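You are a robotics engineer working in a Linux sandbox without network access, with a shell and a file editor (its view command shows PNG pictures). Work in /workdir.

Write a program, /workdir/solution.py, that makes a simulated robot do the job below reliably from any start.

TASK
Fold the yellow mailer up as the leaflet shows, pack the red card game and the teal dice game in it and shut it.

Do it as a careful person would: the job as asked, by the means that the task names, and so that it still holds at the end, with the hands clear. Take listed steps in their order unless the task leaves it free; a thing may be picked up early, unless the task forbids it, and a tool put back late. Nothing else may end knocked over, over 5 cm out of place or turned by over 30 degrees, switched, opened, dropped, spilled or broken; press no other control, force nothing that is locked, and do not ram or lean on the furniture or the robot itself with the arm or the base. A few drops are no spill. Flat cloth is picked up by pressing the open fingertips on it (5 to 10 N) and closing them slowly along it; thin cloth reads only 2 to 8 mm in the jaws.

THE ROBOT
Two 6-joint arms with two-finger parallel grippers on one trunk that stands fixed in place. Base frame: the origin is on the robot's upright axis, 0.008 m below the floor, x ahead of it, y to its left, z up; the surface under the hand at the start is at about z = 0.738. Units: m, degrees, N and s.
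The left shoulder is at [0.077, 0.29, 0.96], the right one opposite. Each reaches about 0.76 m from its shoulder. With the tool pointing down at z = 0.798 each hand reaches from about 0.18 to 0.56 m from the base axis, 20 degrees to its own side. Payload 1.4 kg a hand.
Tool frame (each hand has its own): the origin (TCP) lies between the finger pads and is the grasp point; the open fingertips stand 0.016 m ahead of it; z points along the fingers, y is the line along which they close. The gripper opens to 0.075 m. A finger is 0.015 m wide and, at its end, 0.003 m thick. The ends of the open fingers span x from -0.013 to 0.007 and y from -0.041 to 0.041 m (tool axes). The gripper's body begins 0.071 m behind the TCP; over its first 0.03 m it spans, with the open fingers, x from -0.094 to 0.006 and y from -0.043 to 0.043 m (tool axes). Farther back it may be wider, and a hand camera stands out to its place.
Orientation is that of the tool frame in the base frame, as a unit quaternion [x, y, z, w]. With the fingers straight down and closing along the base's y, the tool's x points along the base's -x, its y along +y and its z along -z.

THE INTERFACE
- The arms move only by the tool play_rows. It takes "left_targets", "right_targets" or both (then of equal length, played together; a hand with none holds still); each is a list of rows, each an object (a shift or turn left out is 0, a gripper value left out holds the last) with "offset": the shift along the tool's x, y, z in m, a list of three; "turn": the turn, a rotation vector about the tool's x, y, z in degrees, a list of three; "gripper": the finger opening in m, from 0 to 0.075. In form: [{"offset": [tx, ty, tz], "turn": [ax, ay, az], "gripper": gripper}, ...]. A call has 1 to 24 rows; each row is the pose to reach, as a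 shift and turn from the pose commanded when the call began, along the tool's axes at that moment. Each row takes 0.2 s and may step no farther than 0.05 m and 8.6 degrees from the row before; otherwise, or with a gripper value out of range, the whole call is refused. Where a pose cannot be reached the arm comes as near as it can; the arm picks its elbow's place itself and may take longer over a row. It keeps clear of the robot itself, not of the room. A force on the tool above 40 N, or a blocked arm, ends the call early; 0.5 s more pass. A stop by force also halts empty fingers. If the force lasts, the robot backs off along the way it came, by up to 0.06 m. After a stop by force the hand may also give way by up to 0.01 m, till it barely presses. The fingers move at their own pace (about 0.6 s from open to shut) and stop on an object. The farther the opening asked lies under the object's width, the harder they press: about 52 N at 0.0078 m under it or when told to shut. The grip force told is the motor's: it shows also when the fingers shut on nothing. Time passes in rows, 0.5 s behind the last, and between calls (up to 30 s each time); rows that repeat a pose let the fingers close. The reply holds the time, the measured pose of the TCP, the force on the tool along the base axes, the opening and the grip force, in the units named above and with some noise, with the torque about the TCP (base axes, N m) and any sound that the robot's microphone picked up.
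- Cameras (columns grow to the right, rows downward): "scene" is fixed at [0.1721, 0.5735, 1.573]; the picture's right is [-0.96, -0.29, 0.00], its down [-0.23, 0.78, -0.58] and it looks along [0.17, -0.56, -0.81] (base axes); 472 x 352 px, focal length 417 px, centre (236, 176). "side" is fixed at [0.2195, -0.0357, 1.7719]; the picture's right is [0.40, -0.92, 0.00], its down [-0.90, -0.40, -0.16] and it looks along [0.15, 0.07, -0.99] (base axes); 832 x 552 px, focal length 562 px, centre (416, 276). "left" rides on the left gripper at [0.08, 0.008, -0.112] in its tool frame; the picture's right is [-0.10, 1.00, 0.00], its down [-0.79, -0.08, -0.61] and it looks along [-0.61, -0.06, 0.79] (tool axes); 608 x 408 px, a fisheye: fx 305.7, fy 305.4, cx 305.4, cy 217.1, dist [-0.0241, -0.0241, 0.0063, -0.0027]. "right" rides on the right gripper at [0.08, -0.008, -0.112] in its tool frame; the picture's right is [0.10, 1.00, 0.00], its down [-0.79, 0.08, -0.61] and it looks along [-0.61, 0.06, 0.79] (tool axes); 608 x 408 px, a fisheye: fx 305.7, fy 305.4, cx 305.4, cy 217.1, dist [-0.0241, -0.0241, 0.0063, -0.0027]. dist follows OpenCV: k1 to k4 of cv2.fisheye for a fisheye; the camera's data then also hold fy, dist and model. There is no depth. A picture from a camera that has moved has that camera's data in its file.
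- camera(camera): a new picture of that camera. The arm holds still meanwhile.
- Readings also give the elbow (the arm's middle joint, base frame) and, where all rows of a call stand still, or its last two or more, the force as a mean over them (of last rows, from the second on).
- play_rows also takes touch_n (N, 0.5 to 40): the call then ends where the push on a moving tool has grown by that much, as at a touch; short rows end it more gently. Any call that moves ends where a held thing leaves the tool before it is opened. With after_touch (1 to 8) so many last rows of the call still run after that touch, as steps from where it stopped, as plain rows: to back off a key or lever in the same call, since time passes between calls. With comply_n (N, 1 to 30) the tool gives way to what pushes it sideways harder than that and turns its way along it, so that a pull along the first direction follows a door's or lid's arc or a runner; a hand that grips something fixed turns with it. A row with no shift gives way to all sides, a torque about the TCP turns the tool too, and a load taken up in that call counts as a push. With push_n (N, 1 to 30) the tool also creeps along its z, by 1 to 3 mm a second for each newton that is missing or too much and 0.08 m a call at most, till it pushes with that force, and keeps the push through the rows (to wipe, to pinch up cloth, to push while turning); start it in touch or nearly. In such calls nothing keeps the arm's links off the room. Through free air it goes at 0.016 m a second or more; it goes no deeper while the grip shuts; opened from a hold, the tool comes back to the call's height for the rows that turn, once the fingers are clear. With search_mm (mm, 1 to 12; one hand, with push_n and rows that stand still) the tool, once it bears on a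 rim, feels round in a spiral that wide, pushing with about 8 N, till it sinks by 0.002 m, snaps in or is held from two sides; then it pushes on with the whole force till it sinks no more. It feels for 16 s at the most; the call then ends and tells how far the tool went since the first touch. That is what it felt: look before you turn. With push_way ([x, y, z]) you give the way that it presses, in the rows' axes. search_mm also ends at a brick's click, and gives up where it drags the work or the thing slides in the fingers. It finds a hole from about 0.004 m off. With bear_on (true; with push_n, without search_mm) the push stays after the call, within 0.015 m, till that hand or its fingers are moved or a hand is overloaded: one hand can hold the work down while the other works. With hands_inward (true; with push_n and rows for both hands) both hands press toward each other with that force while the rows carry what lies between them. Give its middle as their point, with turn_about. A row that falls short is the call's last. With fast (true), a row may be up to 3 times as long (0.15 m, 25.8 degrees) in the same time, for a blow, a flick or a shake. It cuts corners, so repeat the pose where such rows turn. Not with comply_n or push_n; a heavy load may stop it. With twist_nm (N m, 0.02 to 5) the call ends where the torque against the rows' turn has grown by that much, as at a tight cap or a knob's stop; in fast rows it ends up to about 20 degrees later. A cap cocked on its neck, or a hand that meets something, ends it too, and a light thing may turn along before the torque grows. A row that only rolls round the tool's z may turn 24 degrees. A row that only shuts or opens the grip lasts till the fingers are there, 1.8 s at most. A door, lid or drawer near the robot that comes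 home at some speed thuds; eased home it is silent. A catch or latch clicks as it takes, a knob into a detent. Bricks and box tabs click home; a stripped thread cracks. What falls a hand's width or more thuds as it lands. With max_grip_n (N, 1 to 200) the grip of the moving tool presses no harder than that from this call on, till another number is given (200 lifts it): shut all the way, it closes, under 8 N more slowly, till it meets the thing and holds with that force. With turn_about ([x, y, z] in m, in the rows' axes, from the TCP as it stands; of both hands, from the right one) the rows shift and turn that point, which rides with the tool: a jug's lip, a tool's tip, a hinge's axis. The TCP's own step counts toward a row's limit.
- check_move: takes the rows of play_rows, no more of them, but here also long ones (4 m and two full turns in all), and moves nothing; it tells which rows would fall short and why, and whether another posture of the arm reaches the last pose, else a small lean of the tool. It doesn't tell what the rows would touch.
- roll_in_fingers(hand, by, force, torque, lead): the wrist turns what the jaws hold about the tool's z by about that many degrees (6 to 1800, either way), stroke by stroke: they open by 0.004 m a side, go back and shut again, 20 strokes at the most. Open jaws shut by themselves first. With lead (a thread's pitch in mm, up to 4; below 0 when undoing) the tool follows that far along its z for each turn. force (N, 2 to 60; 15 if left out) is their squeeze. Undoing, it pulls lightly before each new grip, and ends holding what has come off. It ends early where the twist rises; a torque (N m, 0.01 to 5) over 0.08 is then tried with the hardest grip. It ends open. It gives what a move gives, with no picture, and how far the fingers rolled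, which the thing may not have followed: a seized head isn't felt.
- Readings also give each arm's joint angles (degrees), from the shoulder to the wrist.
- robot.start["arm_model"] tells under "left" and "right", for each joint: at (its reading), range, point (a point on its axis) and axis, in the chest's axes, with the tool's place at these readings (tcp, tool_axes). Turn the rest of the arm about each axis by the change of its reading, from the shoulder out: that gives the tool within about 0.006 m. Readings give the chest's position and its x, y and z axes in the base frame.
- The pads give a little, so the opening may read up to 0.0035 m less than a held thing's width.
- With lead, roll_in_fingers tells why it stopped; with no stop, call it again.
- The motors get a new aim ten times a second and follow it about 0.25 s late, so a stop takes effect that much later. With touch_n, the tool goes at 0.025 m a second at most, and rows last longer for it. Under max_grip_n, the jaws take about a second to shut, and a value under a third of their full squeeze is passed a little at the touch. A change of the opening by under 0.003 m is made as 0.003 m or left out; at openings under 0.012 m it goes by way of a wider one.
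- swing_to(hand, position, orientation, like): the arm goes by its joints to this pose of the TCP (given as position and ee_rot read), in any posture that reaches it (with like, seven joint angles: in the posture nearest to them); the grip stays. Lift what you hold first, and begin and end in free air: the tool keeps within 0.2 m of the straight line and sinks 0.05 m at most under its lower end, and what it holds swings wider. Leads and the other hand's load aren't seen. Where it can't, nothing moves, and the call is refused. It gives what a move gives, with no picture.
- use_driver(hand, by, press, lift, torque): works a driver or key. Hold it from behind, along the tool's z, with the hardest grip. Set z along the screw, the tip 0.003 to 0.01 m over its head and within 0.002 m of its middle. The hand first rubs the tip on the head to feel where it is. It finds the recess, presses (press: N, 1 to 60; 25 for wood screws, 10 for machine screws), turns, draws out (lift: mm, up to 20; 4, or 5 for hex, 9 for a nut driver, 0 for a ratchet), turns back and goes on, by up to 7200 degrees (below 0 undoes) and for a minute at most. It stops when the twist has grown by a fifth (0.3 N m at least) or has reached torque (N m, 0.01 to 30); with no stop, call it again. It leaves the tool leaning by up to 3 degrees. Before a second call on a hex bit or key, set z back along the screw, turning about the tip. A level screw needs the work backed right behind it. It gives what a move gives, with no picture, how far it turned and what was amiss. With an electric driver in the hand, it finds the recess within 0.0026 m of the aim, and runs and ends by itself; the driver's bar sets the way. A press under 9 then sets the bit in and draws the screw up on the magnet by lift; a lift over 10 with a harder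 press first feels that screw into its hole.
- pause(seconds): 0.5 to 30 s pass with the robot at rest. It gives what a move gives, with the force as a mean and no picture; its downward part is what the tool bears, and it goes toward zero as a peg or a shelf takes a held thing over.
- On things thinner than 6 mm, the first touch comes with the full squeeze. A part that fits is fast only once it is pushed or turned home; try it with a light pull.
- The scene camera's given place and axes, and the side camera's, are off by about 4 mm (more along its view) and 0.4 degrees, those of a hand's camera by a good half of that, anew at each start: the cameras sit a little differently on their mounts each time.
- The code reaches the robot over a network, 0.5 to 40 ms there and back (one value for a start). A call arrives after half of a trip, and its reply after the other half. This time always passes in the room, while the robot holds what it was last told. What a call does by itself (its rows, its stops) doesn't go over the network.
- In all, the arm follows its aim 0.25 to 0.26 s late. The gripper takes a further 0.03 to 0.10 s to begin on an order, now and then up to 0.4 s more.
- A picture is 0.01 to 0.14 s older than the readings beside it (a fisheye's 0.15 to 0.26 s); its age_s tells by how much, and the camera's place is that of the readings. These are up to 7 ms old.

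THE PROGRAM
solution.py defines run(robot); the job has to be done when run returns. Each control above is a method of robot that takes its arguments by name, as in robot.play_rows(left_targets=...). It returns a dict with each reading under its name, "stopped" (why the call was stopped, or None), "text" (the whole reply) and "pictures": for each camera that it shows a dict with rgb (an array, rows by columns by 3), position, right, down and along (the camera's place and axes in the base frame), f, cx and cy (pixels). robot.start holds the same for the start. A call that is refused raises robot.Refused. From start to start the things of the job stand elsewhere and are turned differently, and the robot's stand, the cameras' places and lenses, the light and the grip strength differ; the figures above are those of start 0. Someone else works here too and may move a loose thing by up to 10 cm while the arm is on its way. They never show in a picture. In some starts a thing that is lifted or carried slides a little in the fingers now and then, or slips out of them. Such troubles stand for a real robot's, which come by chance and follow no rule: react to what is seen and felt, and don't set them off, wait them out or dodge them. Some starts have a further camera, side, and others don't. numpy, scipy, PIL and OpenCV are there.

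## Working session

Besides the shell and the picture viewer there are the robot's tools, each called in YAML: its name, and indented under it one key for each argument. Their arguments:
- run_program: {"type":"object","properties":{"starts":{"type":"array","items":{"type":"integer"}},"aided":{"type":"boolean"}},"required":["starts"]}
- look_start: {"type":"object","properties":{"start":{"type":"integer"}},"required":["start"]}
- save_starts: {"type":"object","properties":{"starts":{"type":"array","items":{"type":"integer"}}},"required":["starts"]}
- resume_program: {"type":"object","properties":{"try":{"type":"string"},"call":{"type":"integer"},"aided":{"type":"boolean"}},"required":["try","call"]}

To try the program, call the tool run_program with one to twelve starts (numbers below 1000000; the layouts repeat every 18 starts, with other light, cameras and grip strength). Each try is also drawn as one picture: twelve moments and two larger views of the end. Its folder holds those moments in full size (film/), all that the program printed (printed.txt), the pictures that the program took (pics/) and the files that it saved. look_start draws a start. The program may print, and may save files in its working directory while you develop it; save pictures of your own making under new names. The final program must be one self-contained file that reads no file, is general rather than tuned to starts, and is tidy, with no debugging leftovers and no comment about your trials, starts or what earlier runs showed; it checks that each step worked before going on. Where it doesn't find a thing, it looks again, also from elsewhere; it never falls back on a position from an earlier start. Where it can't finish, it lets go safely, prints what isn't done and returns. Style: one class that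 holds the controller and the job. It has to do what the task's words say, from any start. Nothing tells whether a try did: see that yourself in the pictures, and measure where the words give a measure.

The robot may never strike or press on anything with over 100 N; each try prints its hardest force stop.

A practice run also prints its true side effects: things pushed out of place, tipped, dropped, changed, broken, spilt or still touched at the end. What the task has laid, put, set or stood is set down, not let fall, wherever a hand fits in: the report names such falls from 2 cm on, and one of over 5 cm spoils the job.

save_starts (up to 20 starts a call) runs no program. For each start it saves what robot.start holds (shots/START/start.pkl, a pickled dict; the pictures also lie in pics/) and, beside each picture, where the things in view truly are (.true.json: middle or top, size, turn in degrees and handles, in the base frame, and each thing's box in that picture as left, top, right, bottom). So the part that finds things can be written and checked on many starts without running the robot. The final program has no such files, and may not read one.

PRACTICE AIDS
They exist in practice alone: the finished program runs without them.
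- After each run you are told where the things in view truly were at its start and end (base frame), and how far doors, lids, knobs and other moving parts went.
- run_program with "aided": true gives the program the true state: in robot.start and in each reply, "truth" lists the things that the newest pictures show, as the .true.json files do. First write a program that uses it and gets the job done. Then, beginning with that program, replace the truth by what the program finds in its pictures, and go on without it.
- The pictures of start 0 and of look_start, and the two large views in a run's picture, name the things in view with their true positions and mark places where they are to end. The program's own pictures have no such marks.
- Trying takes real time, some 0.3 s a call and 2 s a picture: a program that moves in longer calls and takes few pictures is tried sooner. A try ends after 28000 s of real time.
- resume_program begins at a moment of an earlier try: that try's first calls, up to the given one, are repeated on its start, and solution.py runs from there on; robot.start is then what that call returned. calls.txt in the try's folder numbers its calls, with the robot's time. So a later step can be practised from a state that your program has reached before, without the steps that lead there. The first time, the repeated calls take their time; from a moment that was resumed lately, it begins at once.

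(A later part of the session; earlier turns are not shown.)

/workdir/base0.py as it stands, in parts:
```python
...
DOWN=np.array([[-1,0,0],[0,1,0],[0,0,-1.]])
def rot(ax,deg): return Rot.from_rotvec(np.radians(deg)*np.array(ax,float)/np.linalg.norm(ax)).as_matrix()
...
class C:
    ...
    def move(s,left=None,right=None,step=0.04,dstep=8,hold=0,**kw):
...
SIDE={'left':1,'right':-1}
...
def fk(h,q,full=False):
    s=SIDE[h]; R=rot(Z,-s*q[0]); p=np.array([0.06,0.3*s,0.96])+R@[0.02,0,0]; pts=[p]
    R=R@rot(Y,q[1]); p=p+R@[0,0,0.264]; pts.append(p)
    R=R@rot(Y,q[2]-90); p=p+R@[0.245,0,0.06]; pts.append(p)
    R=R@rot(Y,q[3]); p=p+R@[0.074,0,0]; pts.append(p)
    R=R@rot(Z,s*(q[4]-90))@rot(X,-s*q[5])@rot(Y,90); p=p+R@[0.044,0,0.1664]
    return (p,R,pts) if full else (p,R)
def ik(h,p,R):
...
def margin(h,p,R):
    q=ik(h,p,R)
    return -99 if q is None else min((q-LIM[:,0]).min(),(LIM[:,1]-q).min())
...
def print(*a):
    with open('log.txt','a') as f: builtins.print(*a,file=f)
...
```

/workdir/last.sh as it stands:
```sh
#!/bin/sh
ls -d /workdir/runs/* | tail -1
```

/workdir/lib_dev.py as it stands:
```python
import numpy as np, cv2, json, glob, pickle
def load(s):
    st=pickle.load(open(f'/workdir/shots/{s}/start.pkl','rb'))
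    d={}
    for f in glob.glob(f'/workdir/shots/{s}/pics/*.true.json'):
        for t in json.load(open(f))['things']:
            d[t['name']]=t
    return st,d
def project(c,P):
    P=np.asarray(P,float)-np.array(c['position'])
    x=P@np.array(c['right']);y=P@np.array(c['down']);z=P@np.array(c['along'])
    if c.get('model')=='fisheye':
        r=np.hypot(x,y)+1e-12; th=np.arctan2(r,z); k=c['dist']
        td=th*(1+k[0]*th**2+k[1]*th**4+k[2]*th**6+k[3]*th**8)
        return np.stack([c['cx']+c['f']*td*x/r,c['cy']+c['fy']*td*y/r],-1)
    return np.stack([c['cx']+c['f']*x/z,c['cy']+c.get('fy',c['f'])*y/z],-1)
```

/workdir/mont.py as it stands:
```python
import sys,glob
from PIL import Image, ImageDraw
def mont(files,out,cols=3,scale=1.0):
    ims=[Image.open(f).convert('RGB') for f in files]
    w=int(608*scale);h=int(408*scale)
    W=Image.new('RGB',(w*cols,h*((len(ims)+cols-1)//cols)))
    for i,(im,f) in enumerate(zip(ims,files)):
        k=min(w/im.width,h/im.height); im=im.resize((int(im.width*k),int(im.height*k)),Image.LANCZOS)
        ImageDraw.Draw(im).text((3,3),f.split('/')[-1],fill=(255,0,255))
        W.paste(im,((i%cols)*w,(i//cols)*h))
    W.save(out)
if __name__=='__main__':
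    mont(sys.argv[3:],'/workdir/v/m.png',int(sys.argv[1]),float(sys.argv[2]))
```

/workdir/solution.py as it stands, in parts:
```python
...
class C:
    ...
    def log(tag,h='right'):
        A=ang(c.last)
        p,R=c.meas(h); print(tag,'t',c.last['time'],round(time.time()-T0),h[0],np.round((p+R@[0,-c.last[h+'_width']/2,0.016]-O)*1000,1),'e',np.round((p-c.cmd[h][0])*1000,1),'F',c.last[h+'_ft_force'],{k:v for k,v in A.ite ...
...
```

```bash
cd /workdir
cat base0.py > solution.py; cat >> solution.py <<'E'
def run(robot):
    c=C(robot); T=[t for t in robot.start['truth'] if t['name']=='yellow mailer'][0]
    O=np.array(T['centre']); rng=np.random.default_rng(1); rec=[]
    def keep(tag,pics=None):
        rec.append(dict(tag=tag,cmd=dict(c.cmd),r={k:v for k,v in c.last.items() if k!='pictures'},pics=pics))
    park={h:([0.33,0.38*s,0.95],DOWN,0.075) for h,s in SIDE.items()}
    c.move(**park); keep('park',{k:robot.camera(camera=k)['pictures'][k] for k in('scene','side')})
    for i in range(22):
        P={}
        for h,s in SIDE.items():
            while True:
                R=rot(X,-s*rng.uniform(0,65))@rot(Y,rng.uniform(-30,15))@rot(Z,s*rng.uniform(-70,70))@DOWN
                p=O+[rng.uniform(0,0.22),s*rng.uniform(0.09,0.2),rng.uniform(0.07,0.2)]
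                cam=p+R@[0.08,0,-0.112]; d=R@[-0.45,0,0.89]; hit=cam-d*(cam[2]-O[2])/d[2]-O
                if margin(h,p,R)>8 and s*(cam[1]-O[1])>0.05 and cam[0]>0.2 and cam[2]>O[2]+0.1 and d[2]<-0.4 and abs(hit[1])<0.15 and -0.05<hit[0]<0.22 and s*((p-0.1*R[:,0])[1]-O[1])>0.05 and (p+R@[-0.09,0,-0.05])[2]>O[2]+0.09: break
            P[h]=(p,R,0.075 if i%3 else 0.0)
        c.move(**P,step=0.03,hold=2); print(i,c.last['stopped'],[k for k in c.last if 'short' in k])
        keep('view',{k:robot.camera(camera=k)['pictures'][k] for k in SIDE})
    pickle.dump(rec,open('rec.pkl','wb'))
E
```

```text
(no output)
```

run_program:
  starts: [16,13,1]
  aided: true

```text
start 16: the program ran to its end; ended at 65 s after 69 calls; force stops 0; side effects: none; picture: runs/011_start16/film.png
truly, at the start (base frame, m): yellow mailer middle [0.316, -0.016, 0.735], turned -90.0 degrees; red card game middle [0.379, 0.344, 0.744], turned 86.0 degrees; yellow mailer inside top [0.32, -0.016, 0.736], turned -90.0 degrees; teal dice game middle [0.451, -0.341, 0.745], turned -76.0 degrees; yellow mailer right outer wall middle [0.317, -0.139, 0.735], turned to 0.0 degrees (shut 90.0, open 0.0); yellow mailer right wall top middle [0.317, -0.172, 0.735], turned to 0.0 degrees (shut 90.0, open 0.0); yellow mailer right inner wall middle [0.317, -0.204, 0.735], turned to 0.0 degrees (shut 90.0, open 0.0); yellow mailer right front ear middle [0.225, -0.135, 0.735], turned to -0.0 degrees (shut 90.0, open 0.0); yellow mailer left front ear middle [0.223, 0.102, 0.735], turned to -0.0 degrees (shut 90.0, open 0.0); yellow mailer right back ear middle [0.409, -0.134, 0.735], turned to 0.0 degrees (shut 90.0, open 0.0); yellow mailer left outer wall middle [0.315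, 0.107, 0.735], turned to 0.0 degrees (shut 90.0, open 0.0); yellow mailer left wall top middle [0.315, 0.14, 0.735], turned to 0.0 degrees (shut 90.0, open 0.0); yellow mailer left inner wall middle [0.315, 0.172, 0.735], turned to 0.0 degrees (shut 90.0, open 0.0); yellow mailer front wall middle [0.223, -0.017, 0.735], turned to 0.0 degrees (shut 90.0, open 0.0); yellow mailer back wall middle [0.41, -0.015, 0.735], turned to -0.0 degrees (shut 90.0, open 0.0); yellow mailer left back ear middle [0.408, 0.103, 0.735], turned to 0.0 degrees (shut 90.0, open 0.0)
truly, at the end (base frame, m): yellow mailer middle [0.316, -0.016, 0.735], turned -90.0 degrees; red card game middle [0.379, 0.344, 0.744], turned 86.0 degrees; yellow mailer inside top [0.32, -0.016, 0.736], turned -90.0 degrees; teal dice game middle [0.451, -0.341, 0.745], turned -76.0 degrees; yellow mailer left back ear middle [0.408, 0.103, 0.735], turned to 0.0 degrees (shut 90.0, open 0.0); yellow mailer right back ear middle [0.409, -0.134, 0.735], turned to 0.0 degrees (shut 90.0, open 0.0); yellow mailer right lid wing middle [0.504, -0.119, 0.735], turned to 0.0 degrees (shut 90.0, open 0.0); yellow mailer left outer wall middle [0.315, 0.107, 0.735], turned to 0.0 degrees (shut 90.0, open 0.0); yellow mailer left wall top middle [0.315, 0.14, 0.735], turned to 0.0 degrees (shut 90.0, open 0.0); yellow mailer left lid wing middle [0.502, 0.089, 0.735], turned to 0.0 degrees (shut 90.0, open 0.0); yellow mailer left inner wall middle [0.315, 0.172, 0.735], turned to 0.0 degrees (shut 90.0, open 0.0); yellow mailer right wall top middle [0.317, -0.172, 0.735], turned to 0.0 degrees (shut 90.0, open 0.0); yellow mailer right inner wall middle [0.317, -0.204, 0.735], turned to 0.0 degrees (shut 90.0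, open 0.0); yellow mailer right outer wall middle [0.317, -0.139, 0.735], turned to 0.0 degrees (shut 90.0, open 0.0); yellow mailer back wall middle [0.41, -0.015, 0.735], turned to -0.0 degrees (shut 90.0, open 0.0); yellow mailer lid middle [0.502, -0.015, 0.735], turned to -0.0 degrees (shut 90.0, open 0.0)
truly, parts that move: yellow mailer right outer wall turns from 90 (shut) to 0 (open) degrees: 0 at the start, 0 to 0 on the way, 0 at the end; yellow mailer right wall top turns from 90 (shut) to 0 (open) degrees: 0 at the start, 0 to 0 on the way, 0 at the end; yellow mailer right inner wall turns from 90 (shut) to 0 (open) degrees: 0 at the start, 0 to 0 on the way, 0 at the end; yellow mailer right front ear turns from 90 (shut) to 0 (open) degrees: -0 at the start, -0 to -0 on the way, -0 at the end; yellow mailer left front ear turns from 90 (shut) to 0 (open) degrees: -0 at the start, -0 to -0 on the way, -0 at the end; yellow mailer right back ear turns from 90 (shut) to 0 (open) degrees: 0 at the start, 0 to 0 on the way, 0 at the end; yellow mailer left outer wall turns from 90 (shut) to 0 (open) degrees: 0 at the start, 0 to 0 on the way, 0 at the end; yellow mailer left wall top turns from 90 (shut) to 0 (open) degrees: 0 at the start, 0 to 0 on the way, 0 at the end

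start 13: the program ran to its end; ended at 65 s after 69 calls; force stops 0; side effects: none; picture: runs/011_start13/film.png
truly, at the start (base frame, m): yellow mailer middle [0.353, -0.056, 0.729], turned -84.0 degrees; red card game middle [0.413, 0.214, 0.738], turned -54.0 degrees; yellow mailer inside top [0.357, -0.056, 0.73], turned -84.0 degrees; teal dice game middle [0.428, -0.361, 0.739], turned -91.0 degrees; yellow mailer right inner wall middle [0.371, -0.243, 0.729], turned to 0.0 degrees (shut 90.0, open 0.0); yellow mailer right wall top middle [0.368, -0.211, 0.729], turned to 0.0 degrees (shut 90.0, open 0.0); yellow mailer right front ear middle [0.273, -0.183, 0.729], turned to -0.0 degrees (shut 90.0, open 0.0); yellow mailer left inner wall middle [0.334, 0.131, 0.729], turned to 0.0 degrees (shut 90.0, open 0.0); yellow mailer right outer wall middle [0.365, -0.178, 0.729], turned to 0.0 degrees (shut 90.0, open 0.0); yellow mailer left wall top middle [0.337, 0.099, 0.729], turned to 0.0 degrees (shut 90.0, open 0.0)
truly, at the end (base frame, m): yellow mailer middle [0.353, -0.056, 0.729], turned -84.0 degrees; red card game middle [0.413, 0.214, 0.738], turned -54.0 degrees; yellow mailer inside top [0.357, -0.056, 0.73], turned -84.0 degrees; teal dice game middle [0.428, -0.361, 0.739], turned -91.0 degrees; yellow mailer left back ear middle [0.433, 0.071, 0.729], turned to 0.0 degrees (shut 90.0, open 0.0); yellow mailer right wall top middle [0.368, -0.211, 0.729], turned to 0.0 degrees (shut 90.0, open 0.0); yellow mailer right inner wall middle [0.371, -0.243, 0.729], turned to 0.0 degrees (shut 90.0, open 0.0); yellow mailer right outer wall middle [0.365, -0.178, 0.729], turned to 0.0 degrees (shut 90.0, open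 0.0); yellow mailer left wall top middle [0.337, 0.099, 0.729], turned to 0.0 degrees (shut 90.0, open 0.0); yellow mailer left lid wing middle [0.528, 0.066, 0.729], turned to 0.0 degrees (shut 90.0, open 0.0); yellow mailer left inner wall middle [0.334, 0.131, 0.729], turned to 0.0 degrees (shut 90.0, open 0.0); yellow mailer left outer wall middle [0.34, 0.066, 0.729], turned to 0.0 degrees (shut 90.0, open 0.0); yellow mailer right back ear middle [0.456, -0.165, 0.729], turned to 0.0 degrees (shut 90.0, open 0.0); yellow mailer right front ear middle [0.273, -0.183, 0.729], turned to -0.0 degrees (shut 90.0, open 0.0); yellow mailer back wall middle [0.446, -0.047, 0.729], turned to -0.0 degrees (shut 90.0, open 0.0); yellow mailer lid middle [0.537, -0.037, 0.729], turned to 0.0 degrees (shut 90.0, open 0.0)
truly, parts that move: yellow mailer right inner wall turns from 90 (shut) to 0 (open) degrees: 0 at the start, 0 to 0 on the way, 0 at the end; yellow mailer right wall top turns from 90 (shut) to 0 (open) degrees: 0 at the start, 0 to 0 on the way, 0 at the end; yellow mailer right front ear turns from 90 (shut) to 0 (open) degrees: -0 at the start, -0 to -0 on the way, -0 at the end; yellow mailer left inner wall turns from 90 (shut) to 0 (open) degrees: 0 at the start, 0 to 0 on the way, 0 at the end; yellow mailer right outer wall turns from 90 (shut) to 0 (open) degrees: 0 at the start, 0 to 0 on the way, 0 at the end; yellow mailer left wall top turns from 90 (shut) to 0 (open) degrees: 0 at the start, 0 to 0 on the way, 0 at the end; yellow mailer right back ear turns from 90 (shut) to 0 (open) degrees: 0 at the start, 0 to 0 on the way, 0 at the end; yellow mailer left outer wall turns from 90 (shut) to 0 (open) degrees: 0 at the start, 0 to 0 on the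 way, 0 at the end

start 1: the program ran to its end; ended at 65 s after 69 calls; force stops 0; side effects: none; picture: runs/011_start1/film.png
truly, at the start (base frame, m): yellow mailer middle [0.399, 0.039, 0.741], turned -83.0 degrees; red card game middle [0.463, 0.343, 0.751], turned -125.0 degrees; yellow mailer inside top [0.403, 0.04, 0.743], turned -83.0 degrees; teal dice game middle [0.468, -0.292, 0.752], turned -99.0 degrees; yellow mailer right front ear middle [0.321, -0.089, 0.741], turned to -0.0 degrees (shut 90.0, open 0.0); yellow mailer right wall top middle [0.417, -0.115, 0.741], turned to 0.0 degrees (shut 90.0, open 0.0); yellow mailer right outer wall middle [0.413, -0.083, 0.741], turned to 0.0 degrees (shut 90.0, open 0.0); yellow mailer right inner wall middle [0.421, -0.147, 0.741], turned to 0.0 degrees (shut 90.0, open 0.0); yellow mailer left front ear middle [0.293, 0.146, 0.741], turned to -0.0 degrees (shut 90.0, open 0.0); yellow mailer front wall middle [0.306, 0.028, 0.741], turned to 0.0 degrees (shut 90.0, open 0.0); yellow mailer left outer wall middle [0.384, 0.162, 0.741], turned to 0.0 degrees (shut 90.0, open 0.0); yellow mailer left wall top middle [0.38, 0.194, 0.741], turned to 0.0 degrees (shut 90.0, open 0.0); yellow mailer left inner wall middle [0.376, 0.226, 0.741], turned to 0.0 degrees (shut 90.0, open 0.0); yellow mailer right back ear middle [0.504, -0.067, 0.741], turned to 0.0 degrees (shut 90.0, open 0.0); yellow mailer left back ear middle [0.476, 0.168, 0.741], turned to 0.0 degrees (shut 90.0, open 0.0); yellow mailer back wall middle [0.492, 0.05, 0.741], turned to -0.0 degrees (shut 90.0, open 0.0)
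truly, at the end (base frame, m): yellow mailer middle [0.399, 0.039, 0.741], turned -83.0 degrees; red card game middle [0.463, 0.343, 0.751], turned -125.0 degrees; yellow mailer inside top [0.403, 0.04, 0.743], turned -83.0 degrees; teal dice game middle [0.468, -0.292, 0.752], turned -99.0 degrees; yellow mailer right back ear middle [0.504, -0.067, 0.741], turned to 0.0 degrees (shut 90.0, open 0.0); yellow mailer right wall top middle [0.417, -0.115, 0.741], turned to 0.0 degrees (shut 90.0, open 0.0); yellow mailer left back ear middle [0.476, 0.168, 0.741], turned to 0.0 degrees (shut 90.0, open 0.0); yellow mailer right outer wall middle [0.413, -0.083, 0.741], turned to 0.0 degrees (shut 90.0, open 0.0); yellow mailer right inner wall middle [0.421, -0.147, 0.741], turned to 0.0 degrees (shut 90.0, open 0.0); yellow mailer left inner wall middle [0.376, 0.226, 0.741], turned to 0.0 degrees (shut 90.0, open 0.0); yellow mailer left wall top middle [0.38, 0.194, 0.741], turned to 0.0 degrees (shut 90.0, open 0.0); yellow mailer left outer wall middle [0.384, 0.162, 0.741], turned to 0.0 degrees (shut 90.0, open 0.0); yellow mailer right lid wing middle [0.597, -0.042, 0.741], turned to 0.0 degrees (shut 90.0, open 0.0); yellow mailer back wall middle [0.492, 0.05, 0.741], turned to -0.0 degrees (shut 90.0, open 0.0); yellow mailer left lid wing middle [0.572, 0.165, 0.741], turned to 0.0 degrees (shut 90.0, open 0.0); yellow mailer lid middle [0.583, 0.061, 0.741], turned to 0.0 degrees (shut 90.0, open 0.0)
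truly, parts that move: yellow mailer right front ear turns from 90 (shut) to 0 (open) degrees: -0 at the start, -0 to -0 on the way, -0 at the end; yellow mailer right wall top turns from 90 (shut) to 0 (open) degrees: 0 at the start, 0 to 0 on the way, 0 at the end; yellow mailer right outer wall turns from 90 (shut) to 0 (open) degrees: 0 at the start, 0 to 0 on the way, 0 at the end; yellow mailer right inner wall turns from 90 (shut) to 0 (open) degrees: 0 at the start, 0 to 0 on the way, 0 at the end; yellow mailer left front ear turns from 90 (shut) to 0 (open) degrees: -0 at the start, -0 to -0 on the way, -0 at the end; yellow mailer front wall turns from 90 (shut) to 0 (open) degrees: 0 at the start, 0 to 0 on the way, 0 at the end; yellow mailer left outer wall turns from 90 (shut) to 0 (open) degrees: 0 at the start, 0 to 0 on the way, 0 at the end; yellow mailer left wall top turns from 90 (shut) to 0 (open) degrees: 0 at the start, 0 to 0 on the way, 0 at the end
```

```bash
cd /workdir; ls -la --time-style=full-iso runs/01[1-3]*/rec.pkl; tail -n 3 $(./last.sh)/log.txt; python3 mont.py 4 0.7 $(ls runs/01[1-3]*/pics/0{08,12,17,24}_*.png)
```

```text
-rw-r--r-- 1 agent agent 34773479 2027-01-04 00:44:52.247983209 +0000 runs/011_start1/rec.pkl
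-rw-r--r-- 1 agent agent 34773443 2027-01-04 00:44:51.555983184 +0000 runs/011_start13/rec.pkl
-rw-r--r-- 1 agent agent 34773468 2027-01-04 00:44:50.355983140 +0000 runs/011_start16/rec.pkl
19 None []
20 None []
21 None []ls: cannot access 'runs/01[1-3]*/pics/008_*.png': No such file or directory
```

View /workdir/v/m.png

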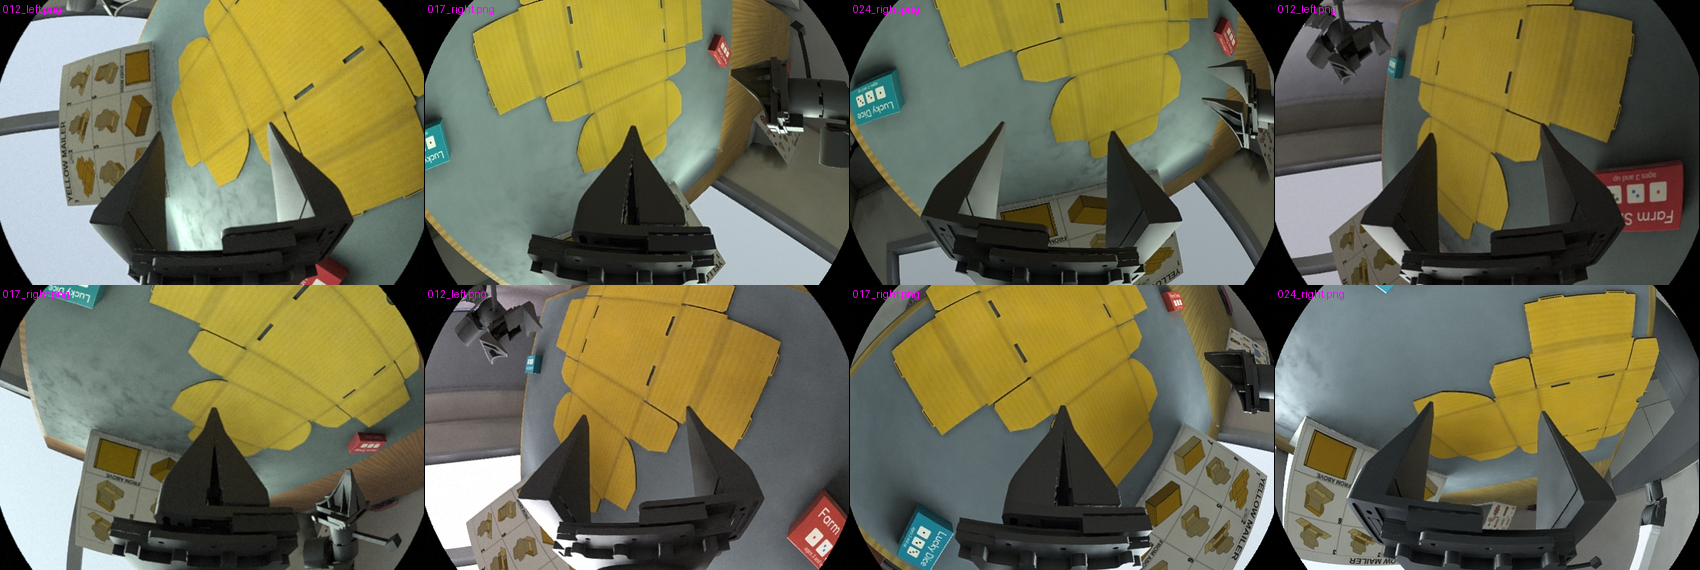

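```bash
cd /workdir && cat > cal1.py <<'E'
from base0 import *
from builtins import print
from lib_dev import *
from scipy.optimize import least_squares
from scipy.ndimage import map_coordinates
HALF=[(-123,11),(-123,90),(-121,90),(-119,122),(-106,148),(-70,148),None,(-62,160),(-59,215),None,(-18,215),(18,215),None,(59,215),(62,160),None,(71,148),(106,148),(119,122),(121,100),None,(134,103),(177,132),(224,132),(241,85),None,(252,78),(280,78),None,(301,56),(301,0)]
def samples(HALF,ds=5):
    P=[];T=[]
    for s in(1,-1):
        for a,b in zip(HALF[:-1],HALF[1:]):
            if a is None or b is None: continue
            a=np.array(a,float);b=np.array(b,float);L=np.linalg.norm(b-a)
            if L<8: continue
            n=int(L/ds);t=(b-a)/L
            for k in range(n):
                p=a+(b-a)*(k+.5)/n; P.append([p[0],s*p[1],1.5]); T.append([-t[1],s*t[0],0])
    return np.array(P)/1000,np.array(T)
def yel(rgb):
    f=cv2.GaussianBlur(rgb.astype(np.float32),(0,0),0.8); return np.clip((f[...,0]+f[...,1])/2-f[...,2]-np.clip(f[...,0]-1.5*f[...,1],0,None)*2,0,None)
def camx(c,x):
    Q=Rot.from_rotvec(x[3:6]).as_matrix(); d=dict(c); d['position']=np.array(c['position'])+x[:3]
    for k in('right','down','along'): d[k]=Q@np.array(c[k])
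    return d
def fit(c,O,yaw,HALF=HALF,x0=None):
    P,N=samples(HALF); Q=rot(Z,yaw); P=P@Q.T+O; N=N@Q.T
    f=yel(c['rgb']); x=np.zeros(6) if x0 is None else x0; top=np.percentile(f,90)
    for rng in (40,30,20,12,8,5,3,3) if x0 is None else (5,3,3):
        cc=camx(c,x); p=project(cc,P); t=project(cc,P+np.cross(Z,N)*1e-3)-p; n=np.c_[t[:,1],-t[:,0]]; n/=np.linalg.norm(n,axis=1)[:,None]
        n*=np.sign(((project(cc,P+N*1e-3)-p)*n).sum(1))[:,None]
        s=np.arange(-rng-2,rng+2.1,0.5); q=p[:,None]+s[None,:,None]*n[:,None]
        v=map_coordinates(f,[q[...,1],q[...,0]],order=1,cval=np.nan); g=np.nan_to_num(v[:,:-4]-v[:,4:]); s=s[2:-2]
        gw=g*np.exp(-.5*(s/rng)**2); k=np.clip(gw.argmax(1),1,len(s)-2); i=np.arange(len(k)); ok=g[i,k]>0.3*top
        a,b,d=g[i,k-1],g[i,k],g[i,k+1]; off=s[k]+0.5*np.clip(0.5*(a-d)/(a-2*b+d-1e-9),-1,1); tg=p+off[:,None]*n
        r=least_squares(lambda x:np.r_[((project(camx(c,x),P[ok])-tg[ok])*n[ok]).sum(1),x*[30,30,30,5,5,5]*rng/4],x,loss='cauchy',f_scale=rng/6); x=r.x
    e=r.fun[:-6]
    return x,(abs(e)<1).sum(),ok.sum(),np.median(abs(e))
def truth(r):
    d={t['name']:t for t in r['truth']}
    a=np.array(d['yellow mailer left inner wall']['centre'])-d['yellow mailer right inner wall']['centre']
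    return np.array(d['yellow mailer']['centre']),np.degrees(np.arctan2(-a[0],a[1]))
if __name__=='__main__':
    out={}
    for s in (16,13,1):
        rec=pickle.load(open(f'runs/011_start{s}/rec.pkl','rb')); O,yaw=truth({'truth':list(load(s)[1].values())})
        U,V=np.meshgrid(np.arange(0.31,-0.135,-0.0003),np.arange(0.23,-0.23,-0.0003),indexing='ij'); G=np.stack([U,V,U*0+0.0015],-1)@rot(Z,yaw).T+O
        acc=np.zeros(U.shape+(3,));ws=np.zeros(U.shape)
        for i,e in enumerate(rec[1:]):
            for h in SIDE:
                c=e['pics'][h]; x,a,b,m=fit(c,O,yaw); out[s,i,h]=(x,a,b,m)
                if s==16: 
                    if i<8: print(s,i,h,np.round(x[:3]*1000,1),np.round(np.degrees(x[3:]),1),a,b,round(m,2))
                    if a>100 and m<0.6:
                        cc=camx(c,x);px=project(cc,G).astype(np.float32); im=cv2.remap(c['rgb'],px[...,0],px[...,1],cv2.INTER_CUBIC)
                        d=cc['position']-G; w=(d[...,2]/np.linalg.norm(d,axis=-1)**2)**6*(px[...,1]>2)*(px[...,1]<165)*(px[...,0]>60)*(px[...,0]<550)
                        acc+=im*w[...,None];ws+=w
        if s==16:
            o=(acc/(ws[...,None]+1e-12)).astype('uint8')[...,::-1].copy(); np.save('v/ortho.npy',o)
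    pickle.dump(out,open('cal1.pkl','wb'))
E
time python3 cal1.py; python3 - <<'E'
import numpy as np,cv2
o=np.load('/workdir/v/ortho.npy')[:,:800].copy()
for u in range(-130,311,10):
    y=int(round((310-u)/0.3)); cv2.putText(o,str(u),(0,y+4),0,0.35,(255,255,255))
    for v in range(0,231,10): cv2.circle(o,(int(round((230-v)/0.3)),y),1,(0,0,255) if u%50 or v%50 else (255,0,0),-1)
for v in range(0,221,20): cv2.putText(o,str(v),(int((230-v)/0.3)-8,20),0,0.35,(255,255,255))
cv2.imwrite('/workdir/v/m.png',o)
E
```

```text
16 0 left [-1.5 -3.7  9.2] [1.7 4.9 2.8] 141 143 0.19
16 0 right [ 9.6 -8.2  0.9] [1.3 2.9 0.5] 139 153 0.33
16 1 left [-3.5 -4.   8.6] [2.8 0.9 3.5] 176 190 0.29
16 1 right [ 6.2 -0.6  3.1] [2.1 1.1 0.1] 157 158 0.2
16 2 left [ 4.2 -4.  12.3] [3.1 4.5 1. ] 137 154 0.24
16 2 right [ 3.1 -3.7  7. ] [0.2 2.2 0.6] 108 137 0.42
16 3 left [-2.7 -2.6 10. ] [2.6 1.7 3.3] 122 147 0.26
16 3 right [10.  -5.1  5.3] [ 1.7  1.6 -0.3] 138 138 0.22
16 4 left [-5.   3.2  5.6] [1.7 1.2 3.4] 160 177 0.27
16 4 right [ 7.2 -7.1  0.5] [2.1 2.3 0.2] 147 155 0.27
16 5 left [-0.5 -5.5 11.6] [3.3 4.  2.4] 139 157 0.2
16 5 right [ 6.8 -3.2 -3.6] [1.7 2.9 1. ] 182 193 0.25
16 6 left [ 2.8 -3.8 12.6] [2.8 4.8 1.2] 123 132 0.23
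16 6 right [ 4.9 -9.7 -0.8] [1.  2.5 1.4] 88 104 0.17
16 7 left [-2.3  3.1 10. ] [3.6 3.6 2.1] 124 140 0.25
16 7 right [ 6.4 -9.4  0.7] [1.6 2.4 0.7] 128 141 0.24
real	0m16.935s
user	0m16.103s
sys	0m1.818s
```

View /workdir/v/m.png

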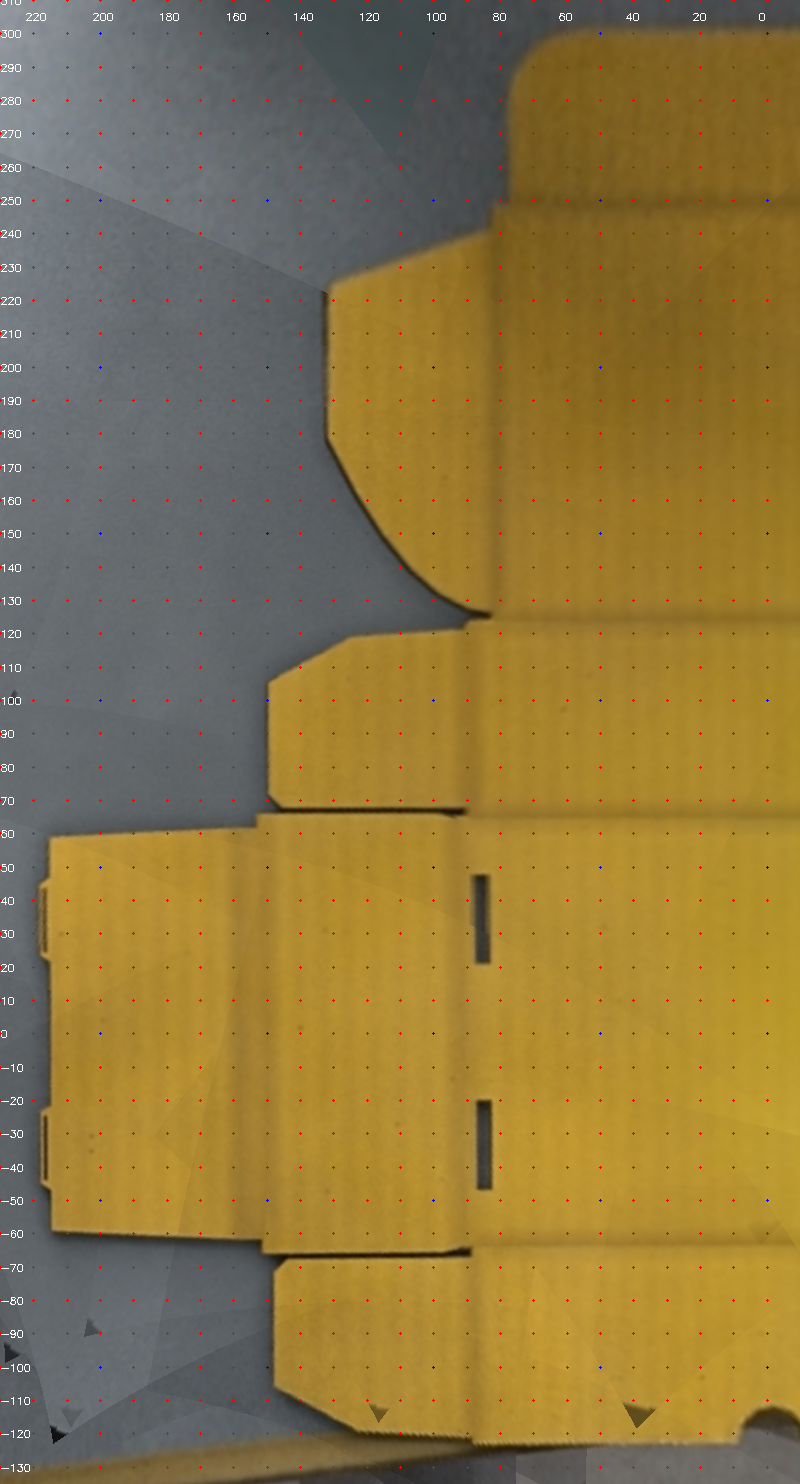

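```bash
cd /workdir && cat > cal2.py <<'E'
from cal1 import *
out=pickle.load(open('cal1.pkl','rb'))
D={}
for s in (16,13,1):
    rec=pickle.load(open(f'runs/011_start{s}/rec.pkl','rb'))
    for h in SIDE:
        rows=[]
        for i,e in enumerate(rec[1:]):
            x,a,b,m=out[s,i,h]
            r=e['r'];p=np.array(r[h+'_position']);R=Rot.from_quat(r[h+'_ee_rot']).as_matrix(); c=e['pics'][h]
            Q=Rot.from_rotvec(x[3:]).as_matrix(); pt=np.array(c['position'])+x[:3]+Q@(p-c['position'])
            q=ik(h,p,R); qc=ik(h,*e['cmd'][h]); qp=ik(h,*rec[i]['cmd'][h])
            rows.append(dict(q=q,dq=ik(h,pt,Q@R)-q,good=a>80 and m<.6,qc=qc,qp=qp,dp=pt-p,pt=pt,Rt=Q@R,F=r[h+'_ft_force'],M=r[h+'_moment']))
        D[s,h]=rows
        g=[r for r in rows if r['good']]
        print(s,h,len(g),'mean',np.round(np.mean([r['dq'] for r in g],0),2),'sd',np.round(np.std([r['dq'] for r in g],0),2),'dp',np.round(np.mean([r['dp'] for r in g],0)*1e3,1),np.round(np.std([r['dp'] for r in g],0)*1e3,1))
        print('    lag |q-qc| median',np.round(np.median([abs(r['q']-r['qc']) for r in rows],0),2),'max',np.round(np.max([(r['q']-r['qc']) for r in rows],0),2),'min',np.round(np.min([(r['q']-r['qc']) for r in rows],0),2))
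pickle.dump(D,open('cal2.pkl','wb'))
for r in D[16,'left']:
    if r['good']: print(np.round(r['q']),np.round(r['dq'],1),np.round(r['q']-r['qc'],1),np.round(r['qc']-r['qp']))
E
python3 cal2.py
```

```text
16 left 22 mean [ 0.04  0.51 -2.01  3.92  2.43  3.04] sd [0.62 0.93 1.39 0.68 0.28 0.67] dp [-2.5  5.   1.8] [1.6 4.  2.6]
    lag |q-qc| median [0.17 0.8  0.56 0.44 0.56 0.52] max [0.35 1.03 1.43 0.88 0.89 0.85] min [-0.39 -1.43 -0.75 -1.08 -0.77 -0.86]
16 right 22 mean [-1.21  2.5  -3.39  3.58 -2.16 -1.71] sd [0.58 1.02 1.38 1.34 0.37 0.77] dp [ 2.7 -3.4 -0.9] [2.  2.8 3.9]
    lag |q-qc| median [0.3  0.73 0.38 0.44 0.42 0.44] max [0.36 1.07 1.49 1.06 0.53 0.7 ] min [-0.6  -1.35 -0.7  -1.16 -0.79 -0.99]
13 left 22 mean [ 0.31  2.48 -2.96  2.99  1.26 -2.39] sd [0.56 0.74 1.43 0.86 0.3  0.57] dp [ 0.4  2.2 -8.1] [2.8 4.7 2.8]
    lag |q-qc| median [0.28 0.79 0.44 0.35 0.4  0.37] max [0.4  1.39 1.77 0.9  0.85 0.6 ] min [-0.37 -1.5  -0.98 -1.05 -0.58 -0.63]
13 right 22 mean [-0.84 -0.93  1.17 -0.78 -1.77 -0.13] sd [0.3  0.29 0.31 0.39 0.25 0.38] dp [-1.3 -1.5  3. ] [1.7 1.7 2.4]
    lag |q-qc| median [0.23 0.68 0.31 0.39 0.42 0.39] max [0.44 1.28 1.37 0.83 0.76 0.66] min [-0.39 -1.05 -0.66 -0.76 -0.65 -0.75]
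1 left 22 mean [ 0.82 -0.15  0.12 -0.12  1.07 -1.11] sd [0.89 2.   1.26 1.   1.44 1.34] dp [-0.9 -2.6 -2. ] [3.3 4.6 4.5]
    lag |q-qc| median [0.3  0.86 0.64 0.55 0.76 0.4 ] max [ 0.59 14.65  0.98 34.89 12.81  0.83] min [ -2.62  -0.86 -34.71  -0.61  -0.79 -14.02]
1 right 22 mean [-0.39 -0.83  1.31 -0.39 -1.2   1.82] sd [0.34 0.49 0.98 0.72 0.25 0.49] dp [-2.8 -0.1  2. ] [1.7 2.7 4. ]
    lag |q-qc| median [0.23 0.99 0.7  0.41 0.67 0.54] max [14.47 18.01 72.38 24.14 35.06  0.65] min [ -8.45 -38.64 -52.27 -71.74 -31.43 -91.99]
[  0.  10. 137.  12.  39.  22.] [-0.1 -0.3 -0.6  3.3  2.5  3.2] [-0.2 -0.2 -0.8  0.4  0.8 -0.6] [ 15.  -1.  40. -58. -52.  37.]
[ 27.  12. 105.  56.  90.  21.] [ 0.2  0.  -1.5  3.7  2.5  3.4] [-0.3 -0.5  0.5 -0.4 -0.5 -0.3] [ 27.   2. -34.  44.  53.  -1.]
[  1.  44. 101.  50.  38.  11.] [ 0.1  0.2 -1.7  3.8  2.6  3. ] [ 0.3 -1.4  1.2 -1.1  0.9  0.8] [-27.  32.  -5.  -5. -53. -11.]
[18. 48. 62. 65. 84.  2.] [-0.2  0.8 -2.6  4.   2.2  3. ] [-0.2 -1.4  1.4 -0.8 -0.4  0.8] [ 17.   5. -39.  15.  47.  -9.]
[ 32.  18. 108.  34.  95.   2.] [-0.7 -0.2 -0.4  2.8  1.7  2.3] [-0.3  0.9 -0.6  0.6 -0.8 -0.2] [ 15. -33.  48. -33.  11.   1.]
[11. 23. 98. 50. 51. 16.] [ 0.3  0.6 -2.1  4.2  2.7  3.1] [ 0.1 -0.7  0.7 -0.6  0.6 -0.6] [-21.   7. -11.  18. -45.  14.]
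[ -0.  39. 106.  40.  35.  10.] [ 0.2  0.2 -1.7  4.   2.6  2.9] [ 0.1 -0.7  0.2  0.3  0.7  0.2] [-11.  16.   8. -11. -16.  -7.]
[ 14.  69.  40.  74.  46. -13.] [-0.5  2.  -4.2  4.9  2.4  2.5] [-0.1 -1.1  1.2 -0.4 -0.6  0.4] [ 15.  30. -67.  35.  12. -22.]
[  4.  20. 143.  -8.  31.  72.] [ 0.6 -0.8 -0.7  4.   2.6  3.4] [-0.2  0.4 -0.5  0.9  0.4 -0.6] [-10. -51. 104. -84. -16.  85.]
[ 19.  17. 104.  49.  74.  64.] [ 0.9  0.1 -1.6  3.6  2.9  4.2] [-0.3 -0.4  0.4 -0.  -0.5  0.1] [ 15.  -2. -40.  58.  45.  -8.]
[23. 40. 87. 40. 81.  9.] [-0.4  0.  -0.7  2.9  2.   2.8] [-0.1 -1.   1.   0.1 -0.5  0.4] [  4.  23. -18.  -9.   7. -55.]
[ 10.  18. 139.   4.  68.  83.] [ 1.3 -0.6 -1.3  4.1  2.6  4.4] [-0.   1.  -0.7  0.8  0.4 -0.9] [-12. -24.  54. -37. -14.  75.]
[ 5. 47. 81. 56. 59. 22.] [ 0.4  0.4 -1.7  3.2  2.3  3.3] [ 0.1 -0.9  0.5 -0.3  0.5  0.5] [ -6.  30. -60.  53.  -9. -62.]
[ 14.  26. 106.  53.  53. -60.] [-1.2  2.1 -3.5  4.5  2.4  1.8] [-0.   0.6 -0.1 -0.1  0.6  0.8] [ 10. -22.  26.  -3.  -6. -82.]
[ 15.  14. 122.  27.  41.  12.] [-0.4  0.2 -1.   3.8  2.6  2.5] [-0.2  0.7 -0.4  0.3  0.6 -0.5] [  1. -12.  17. -26. -12.  73.]
[ 11.  13. 121.  26.  70.  47.] [ 0.9 -0.3 -0.8  3.2  2.6  3.8] [ 0.2 -0.6  0.5 -0.1 -0.5 -0.8] [-5. -0. -2. -1. 29. 36.]
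[ 11.  43.  84.  47.  64. -11.] [-0.5  0.9 -2.6  4.3  2.2  2.5] [-0.2 -1.1  1.3 -1.   0.2  0.3] [  1.  31. -38.  23.  -7. -60.]
[  8.  45.  79.  61.  62. -12.] [-0.1  1.3 -3.4  4.5  2.4  2.6] [ 0.4 -0.9  1.  -0.7  0.6  0.5] [-3.  3. -5. 13. -2. -1.]
[  7.  22. 136.  -9.  43.  55.] [ 0.3 -0.5 -0.6  3.5  2.7  3.4] [-0.   0.9 -0.4  0.1  0.5 -0.2] [ -1. -26.  59. -71. -19.  68.]
[ 20.  24.  85.  59.  79. -34.] [-0.8  1.5 -3.2  4.3  1.9  2.4] [-0.3  0.3  0.3 -0.2 -0.2  0.6] [ 12.   3. -52.  68.  37. -90.]
[ 11.  62.  46.  72.  62. -29.] [-0.2  2.8 -6.2  5.9  2.3  2.5] [ 0.2 -1.1  1.1 -0.9  0.6 -0.2] [ -9.  39. -39.  14. -18.   6.]
[ 20.  11. 117.  30.  81.  87.] [ 0.9  0.6 -1.9  3.9  2.6  4.3] [-0.4  0.7 -0.2 -0.1 -0.6 -0.6] [  9. -52.  72. -42.  20. 116.]
```

```bash
cd /workdir && grep -v 'None \[\]' runs/011_start1/log.txt; cat > cal3.py <<'E'
from cal1 import *
D=pickle.load(open('cal2.pkl','rb'))
rec=pickle.load(open(f'runs/011_start1/rec.pkl','rb'))
k0=set(rec[1]['r'])
for e in rec:
    for k in set(e['r'])-k0: print(k,e['r'][k])
def feats(h,q):
    p,R,pts=fk(h,q,True); d=rot(Z,-SIDE[h]*q[0])@X; hand=pts[3]+R[:,2]*0.03
    m=[(0.5*(pts[0]+pts[1]),1.2),(0.5*(pts[1]+pts[2]),0.9),(pts[2],0.4),(hand,1.1)]
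    return np.array([sum(w*(c-pts[j])@d for c,w in m[j:]) for j in range(3)])*9.81
for name,use in (('off+mount',[0]),('+sag',[1]),('+sag+backlash',[2]),('+harm',[3])):
  print(name)
  for (s,h),rows in D.items():
    g=[r for r in rows if r['good']]
    for r in g: r['f']=feats(h,r['q'])
    def res(x):
        o=[]
        for r in g:
            q=r['q']+x[:6]
            if use[0]>=1: q[1:4]+=x[12:15]*(r['f']-[7,5,0.7])
            if use[0]==2: q+=x[15:21]*np.sign(r['qc']-r['qp'])
            if use[0]==3: q+=x[15:21]*np.radians(r['q']-[15,30,100,40,70,20])
            p,R=fk(h,q); p=p+R@x[6:9]/1000; R=R@Rot.from_rotvec(np.radians(x[9:12])).as_matrix()
            o.append(np.r_[(p-r['pt'])*1000,np.degrees(Rot.from_matrix(R@r['Rt'].T).as_rotvec())*4])
        return np.r_[np.ravel(o),x[:6]/3,x[6:9]/2.5,x[9:12]/.25,x[12:]/1.]
    r=least_squares(res,np.zeros(21),loss='soft_l1'); e=r.fun[:-21].reshape(-1,6)/[1,1,1,4,4,4]
    print(s,h,'mad',np.round(np.median(abs(e),0)*1.48,2),'mount',np.round(r.x[6:12],1),'sag',np.round(r.x[12:15],2),np.round(r.x[15:],2) if use[0]>1 else np.round(r.x[:6],1))
E
python3 cal3.py
```

```text
right hand out of reach, approached as far as the arm can row 5 (row 5: joint 4 at its end (1 is at the shoulder); short by 0.003 m and 8.0 degrees)
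off+mount
16 left mad [3.26 2.44 1.34 0.2  0.19 0.21] mount [ 3.7  3.7 -2.4 -0.2 -0.1 -0. ] sag [0. 0. 0.] [ 0.3  1.1 -2.5  3.5  2.2  3.4]
16 right mad [2.79 2.4  2.21 0.19 0.24 0.18] mount [-1.7 -1.6  4.3 -0.2 -0.1 -0. ] sag [0. 0. 0.] [-1.2  1.6 -2.9  4.2 -2.  -1.9]
13 left mad [2.89 1.77 1.64 0.18 0.3  0.15] mount [ 1.7  2.9  4.4 -0.1 -0.  -0. ] sag [0. 0. 0.] [ 0.1  2.1 -3.4  3.9  1.1 -2.6]
13 right mad [1.01 1.44 1.61 0.18 0.15 0.14] mount [ 1.7 -0.6  1.1  0.2 -0.2  0. ] sag [0. 0. 0.] [-1.  -0.6  0.5 -0.2 -2.  -0.4]
1 left mad [0.99 2.47 1.4  0.21 0.43 0.26] mount [ 2.2 -0.2  5.  -0.2 -0.2  0. ] sag [0. 0. 0.] [ 0.3  0.4 -1.2  1.3  0.5 -2. ]
1 right mad [1.09 1.07 1.21 0.17 0.19 0.15] mount [ 3.1  2.5 -0.8 -0.1 -0.  -0. ] sag [0. 0. 0.] [-0.5 -0.   0.2 -0.  -1.2  1.6]
+sag
16 left mad [2.44 2.31 1.06 0.19 0.29 0.24] mount [ 4.4  3.6 -2.6 -0.   0.  -0. ] sag [-0.05 -0.    0.95] [ 0.3  1.3 -2.6  4.   2.4  3.4]
16 right mad [1.59 1.94 2.14 0.25 0.24 0.19] mount [-1.1 -0.6  4.5 -0.4  0.  -0. ] sag [-0.05 -0.25  0.7 ] [-1.3  1.8 -3.2  4.5 -1.8 -1.9]
13 left mad [2.26 1.58 1.78 0.2  0.3  0.17] mount [ 2.1  2.7  4.5 -0.1  0.  -0. ] sag [-0.07  0.05  0.61] [ 0.1  2.3 -3.5  4.2  1.1 -2.6]
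13 right mad [0.74 1.5  1.45 0.14 0.15 0.14] mount [ 1.5 -0.9  2.   0.1 -0.2  0. ] sag [ 0.07 -0.06  0.87] [-0.9 -0.8  0.4  0.5 -1.9 -0.4]
1 left mad [0.75 1.72 0.99 0.21 0.26 0.24] mount [ 1.8  0.3  6.3 -0.1 -0.2  0. ] sag [ 0.1  -0.15  2.09] [ 0.3 -0.1 -1.3  2.5  0.6 -1.9]
1 right mad [0.85 1.01 1.2  0.19 0.13 0.14] mount [ 3.2  2.2 -0.4 -0.1 -0.  -0. ] sag [0.02 0.1  0.65] [-0.5 -0.1  0.2  0.4 -1.2  1.7]
+sag+backlash
16 left mad [1.79 1.1  1.14 0.17 0.18 0.12] mount [ 4.4  3.4 -3.7  0.  -0.1 -0. ] sag [-0.05  0.14  0.64] [-0.23 -0.02  0.09 -0.04 -0.01 -0.  ]
16 right mad [1.7  1.38 2.19 0.21 0.22 0.09] mount [-1.6 -0.2  4.7 -0.5 -0.  -0. ] sag [-0.04 -0.21  0.75] [-0.22 -0.02  0.01 -0.05 -0.08 -0.01]
13 left mad [2.59 1.86 1.52 0.25 0.29 0.13] mount [ 1.7  2.7  4.   0.  -0.  -0. ] sag [-0.05  0.15  0.66] [-0.14  0.03  0.12  0.01  0.07 -0.08]
13 right mad [0.64 0.43 1.18 0.18 0.22 0.14] mount [ 1.5 -0.4  0.9  0.  -0.3 -0. ] sag [ 0.11 -0.15  0.82] [-0.16 -0.13 -0.01  0.02 -0.04 -0.01]
1 left mad [0.84 1.22 1.09 0.22 0.22 0.2 ] mount [ 1.7 -0.   5.6 -0.1 -0.2  0. ] sag [ 0.13 -0.13  1.94] [-0.12 -0.07  0.01 -0.    0.04 -0.01]
1 right mad [0.66 0.82 1.17 0.21 0.13 0.14] mount [ 3.2  2.3 -0.6 -0.1 -0.  -0. ] sag [0.02 0.13 0.69] [-0.08  0.03  0.02 -0.04 -0.02 -0.06]
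+harm
16 left mad [1.01 1.31 1.27 0.15 0.26 0.18] mount [ 5.1  3.  -3.6  0.1 -0.1 -0. ] sag [ 0.33  0.27 -0.08] [-1.53 -1.41  1.48 -0.03 -0.34  0.05]
16 right mad [1.06 1.74 1.57 0.2  0.21 0.16] mount [-1.4  0.1  4.  -0.6 -0.2 -0. ] sag [ 0.67 -0.18 -0.01] [-1.4  -4.13  1.14 -0.25 -0.25 -0.01]
13 left mad [1.21 1.56 1.57 0.24 0.25 0.22] mount [ 2.2  2.5  3.7  0.  -0.1  0. ] sag [0.27 0.05 0.81] [-1.44 -1.34  0.96  0.46 -0.06 -0.09]
13 right mad [0.49 1.29 1.13 0.16 0.1  0.11] mount [ 1.7 -0.8  1.4 -0.  -0.3  0. ] sag [0.27 0.07 0.22] [-0.46 -0.83  0.6  -0.21 -0.04 -0.02]
1 left mad [0.55 1.58 0.7  0.17 0.23 0.16] mount [ 1.6  0.1  5.2 -0.1 -0.3  0. ] sag [ 0.45 -0.2   2.17] [-0.73 -1.95  0.44  0.39 -0.13  0.08]
1 right mad [0.55 1.09 1.04 0.16 0.13 0.18] mount [ 3.4  2.2  0.5 -0.1  0.  -0. ] sag [0.2  0.2  0.08] [ 0.23 -0.67  0.32 -0.32 -0.01  0.02]
```

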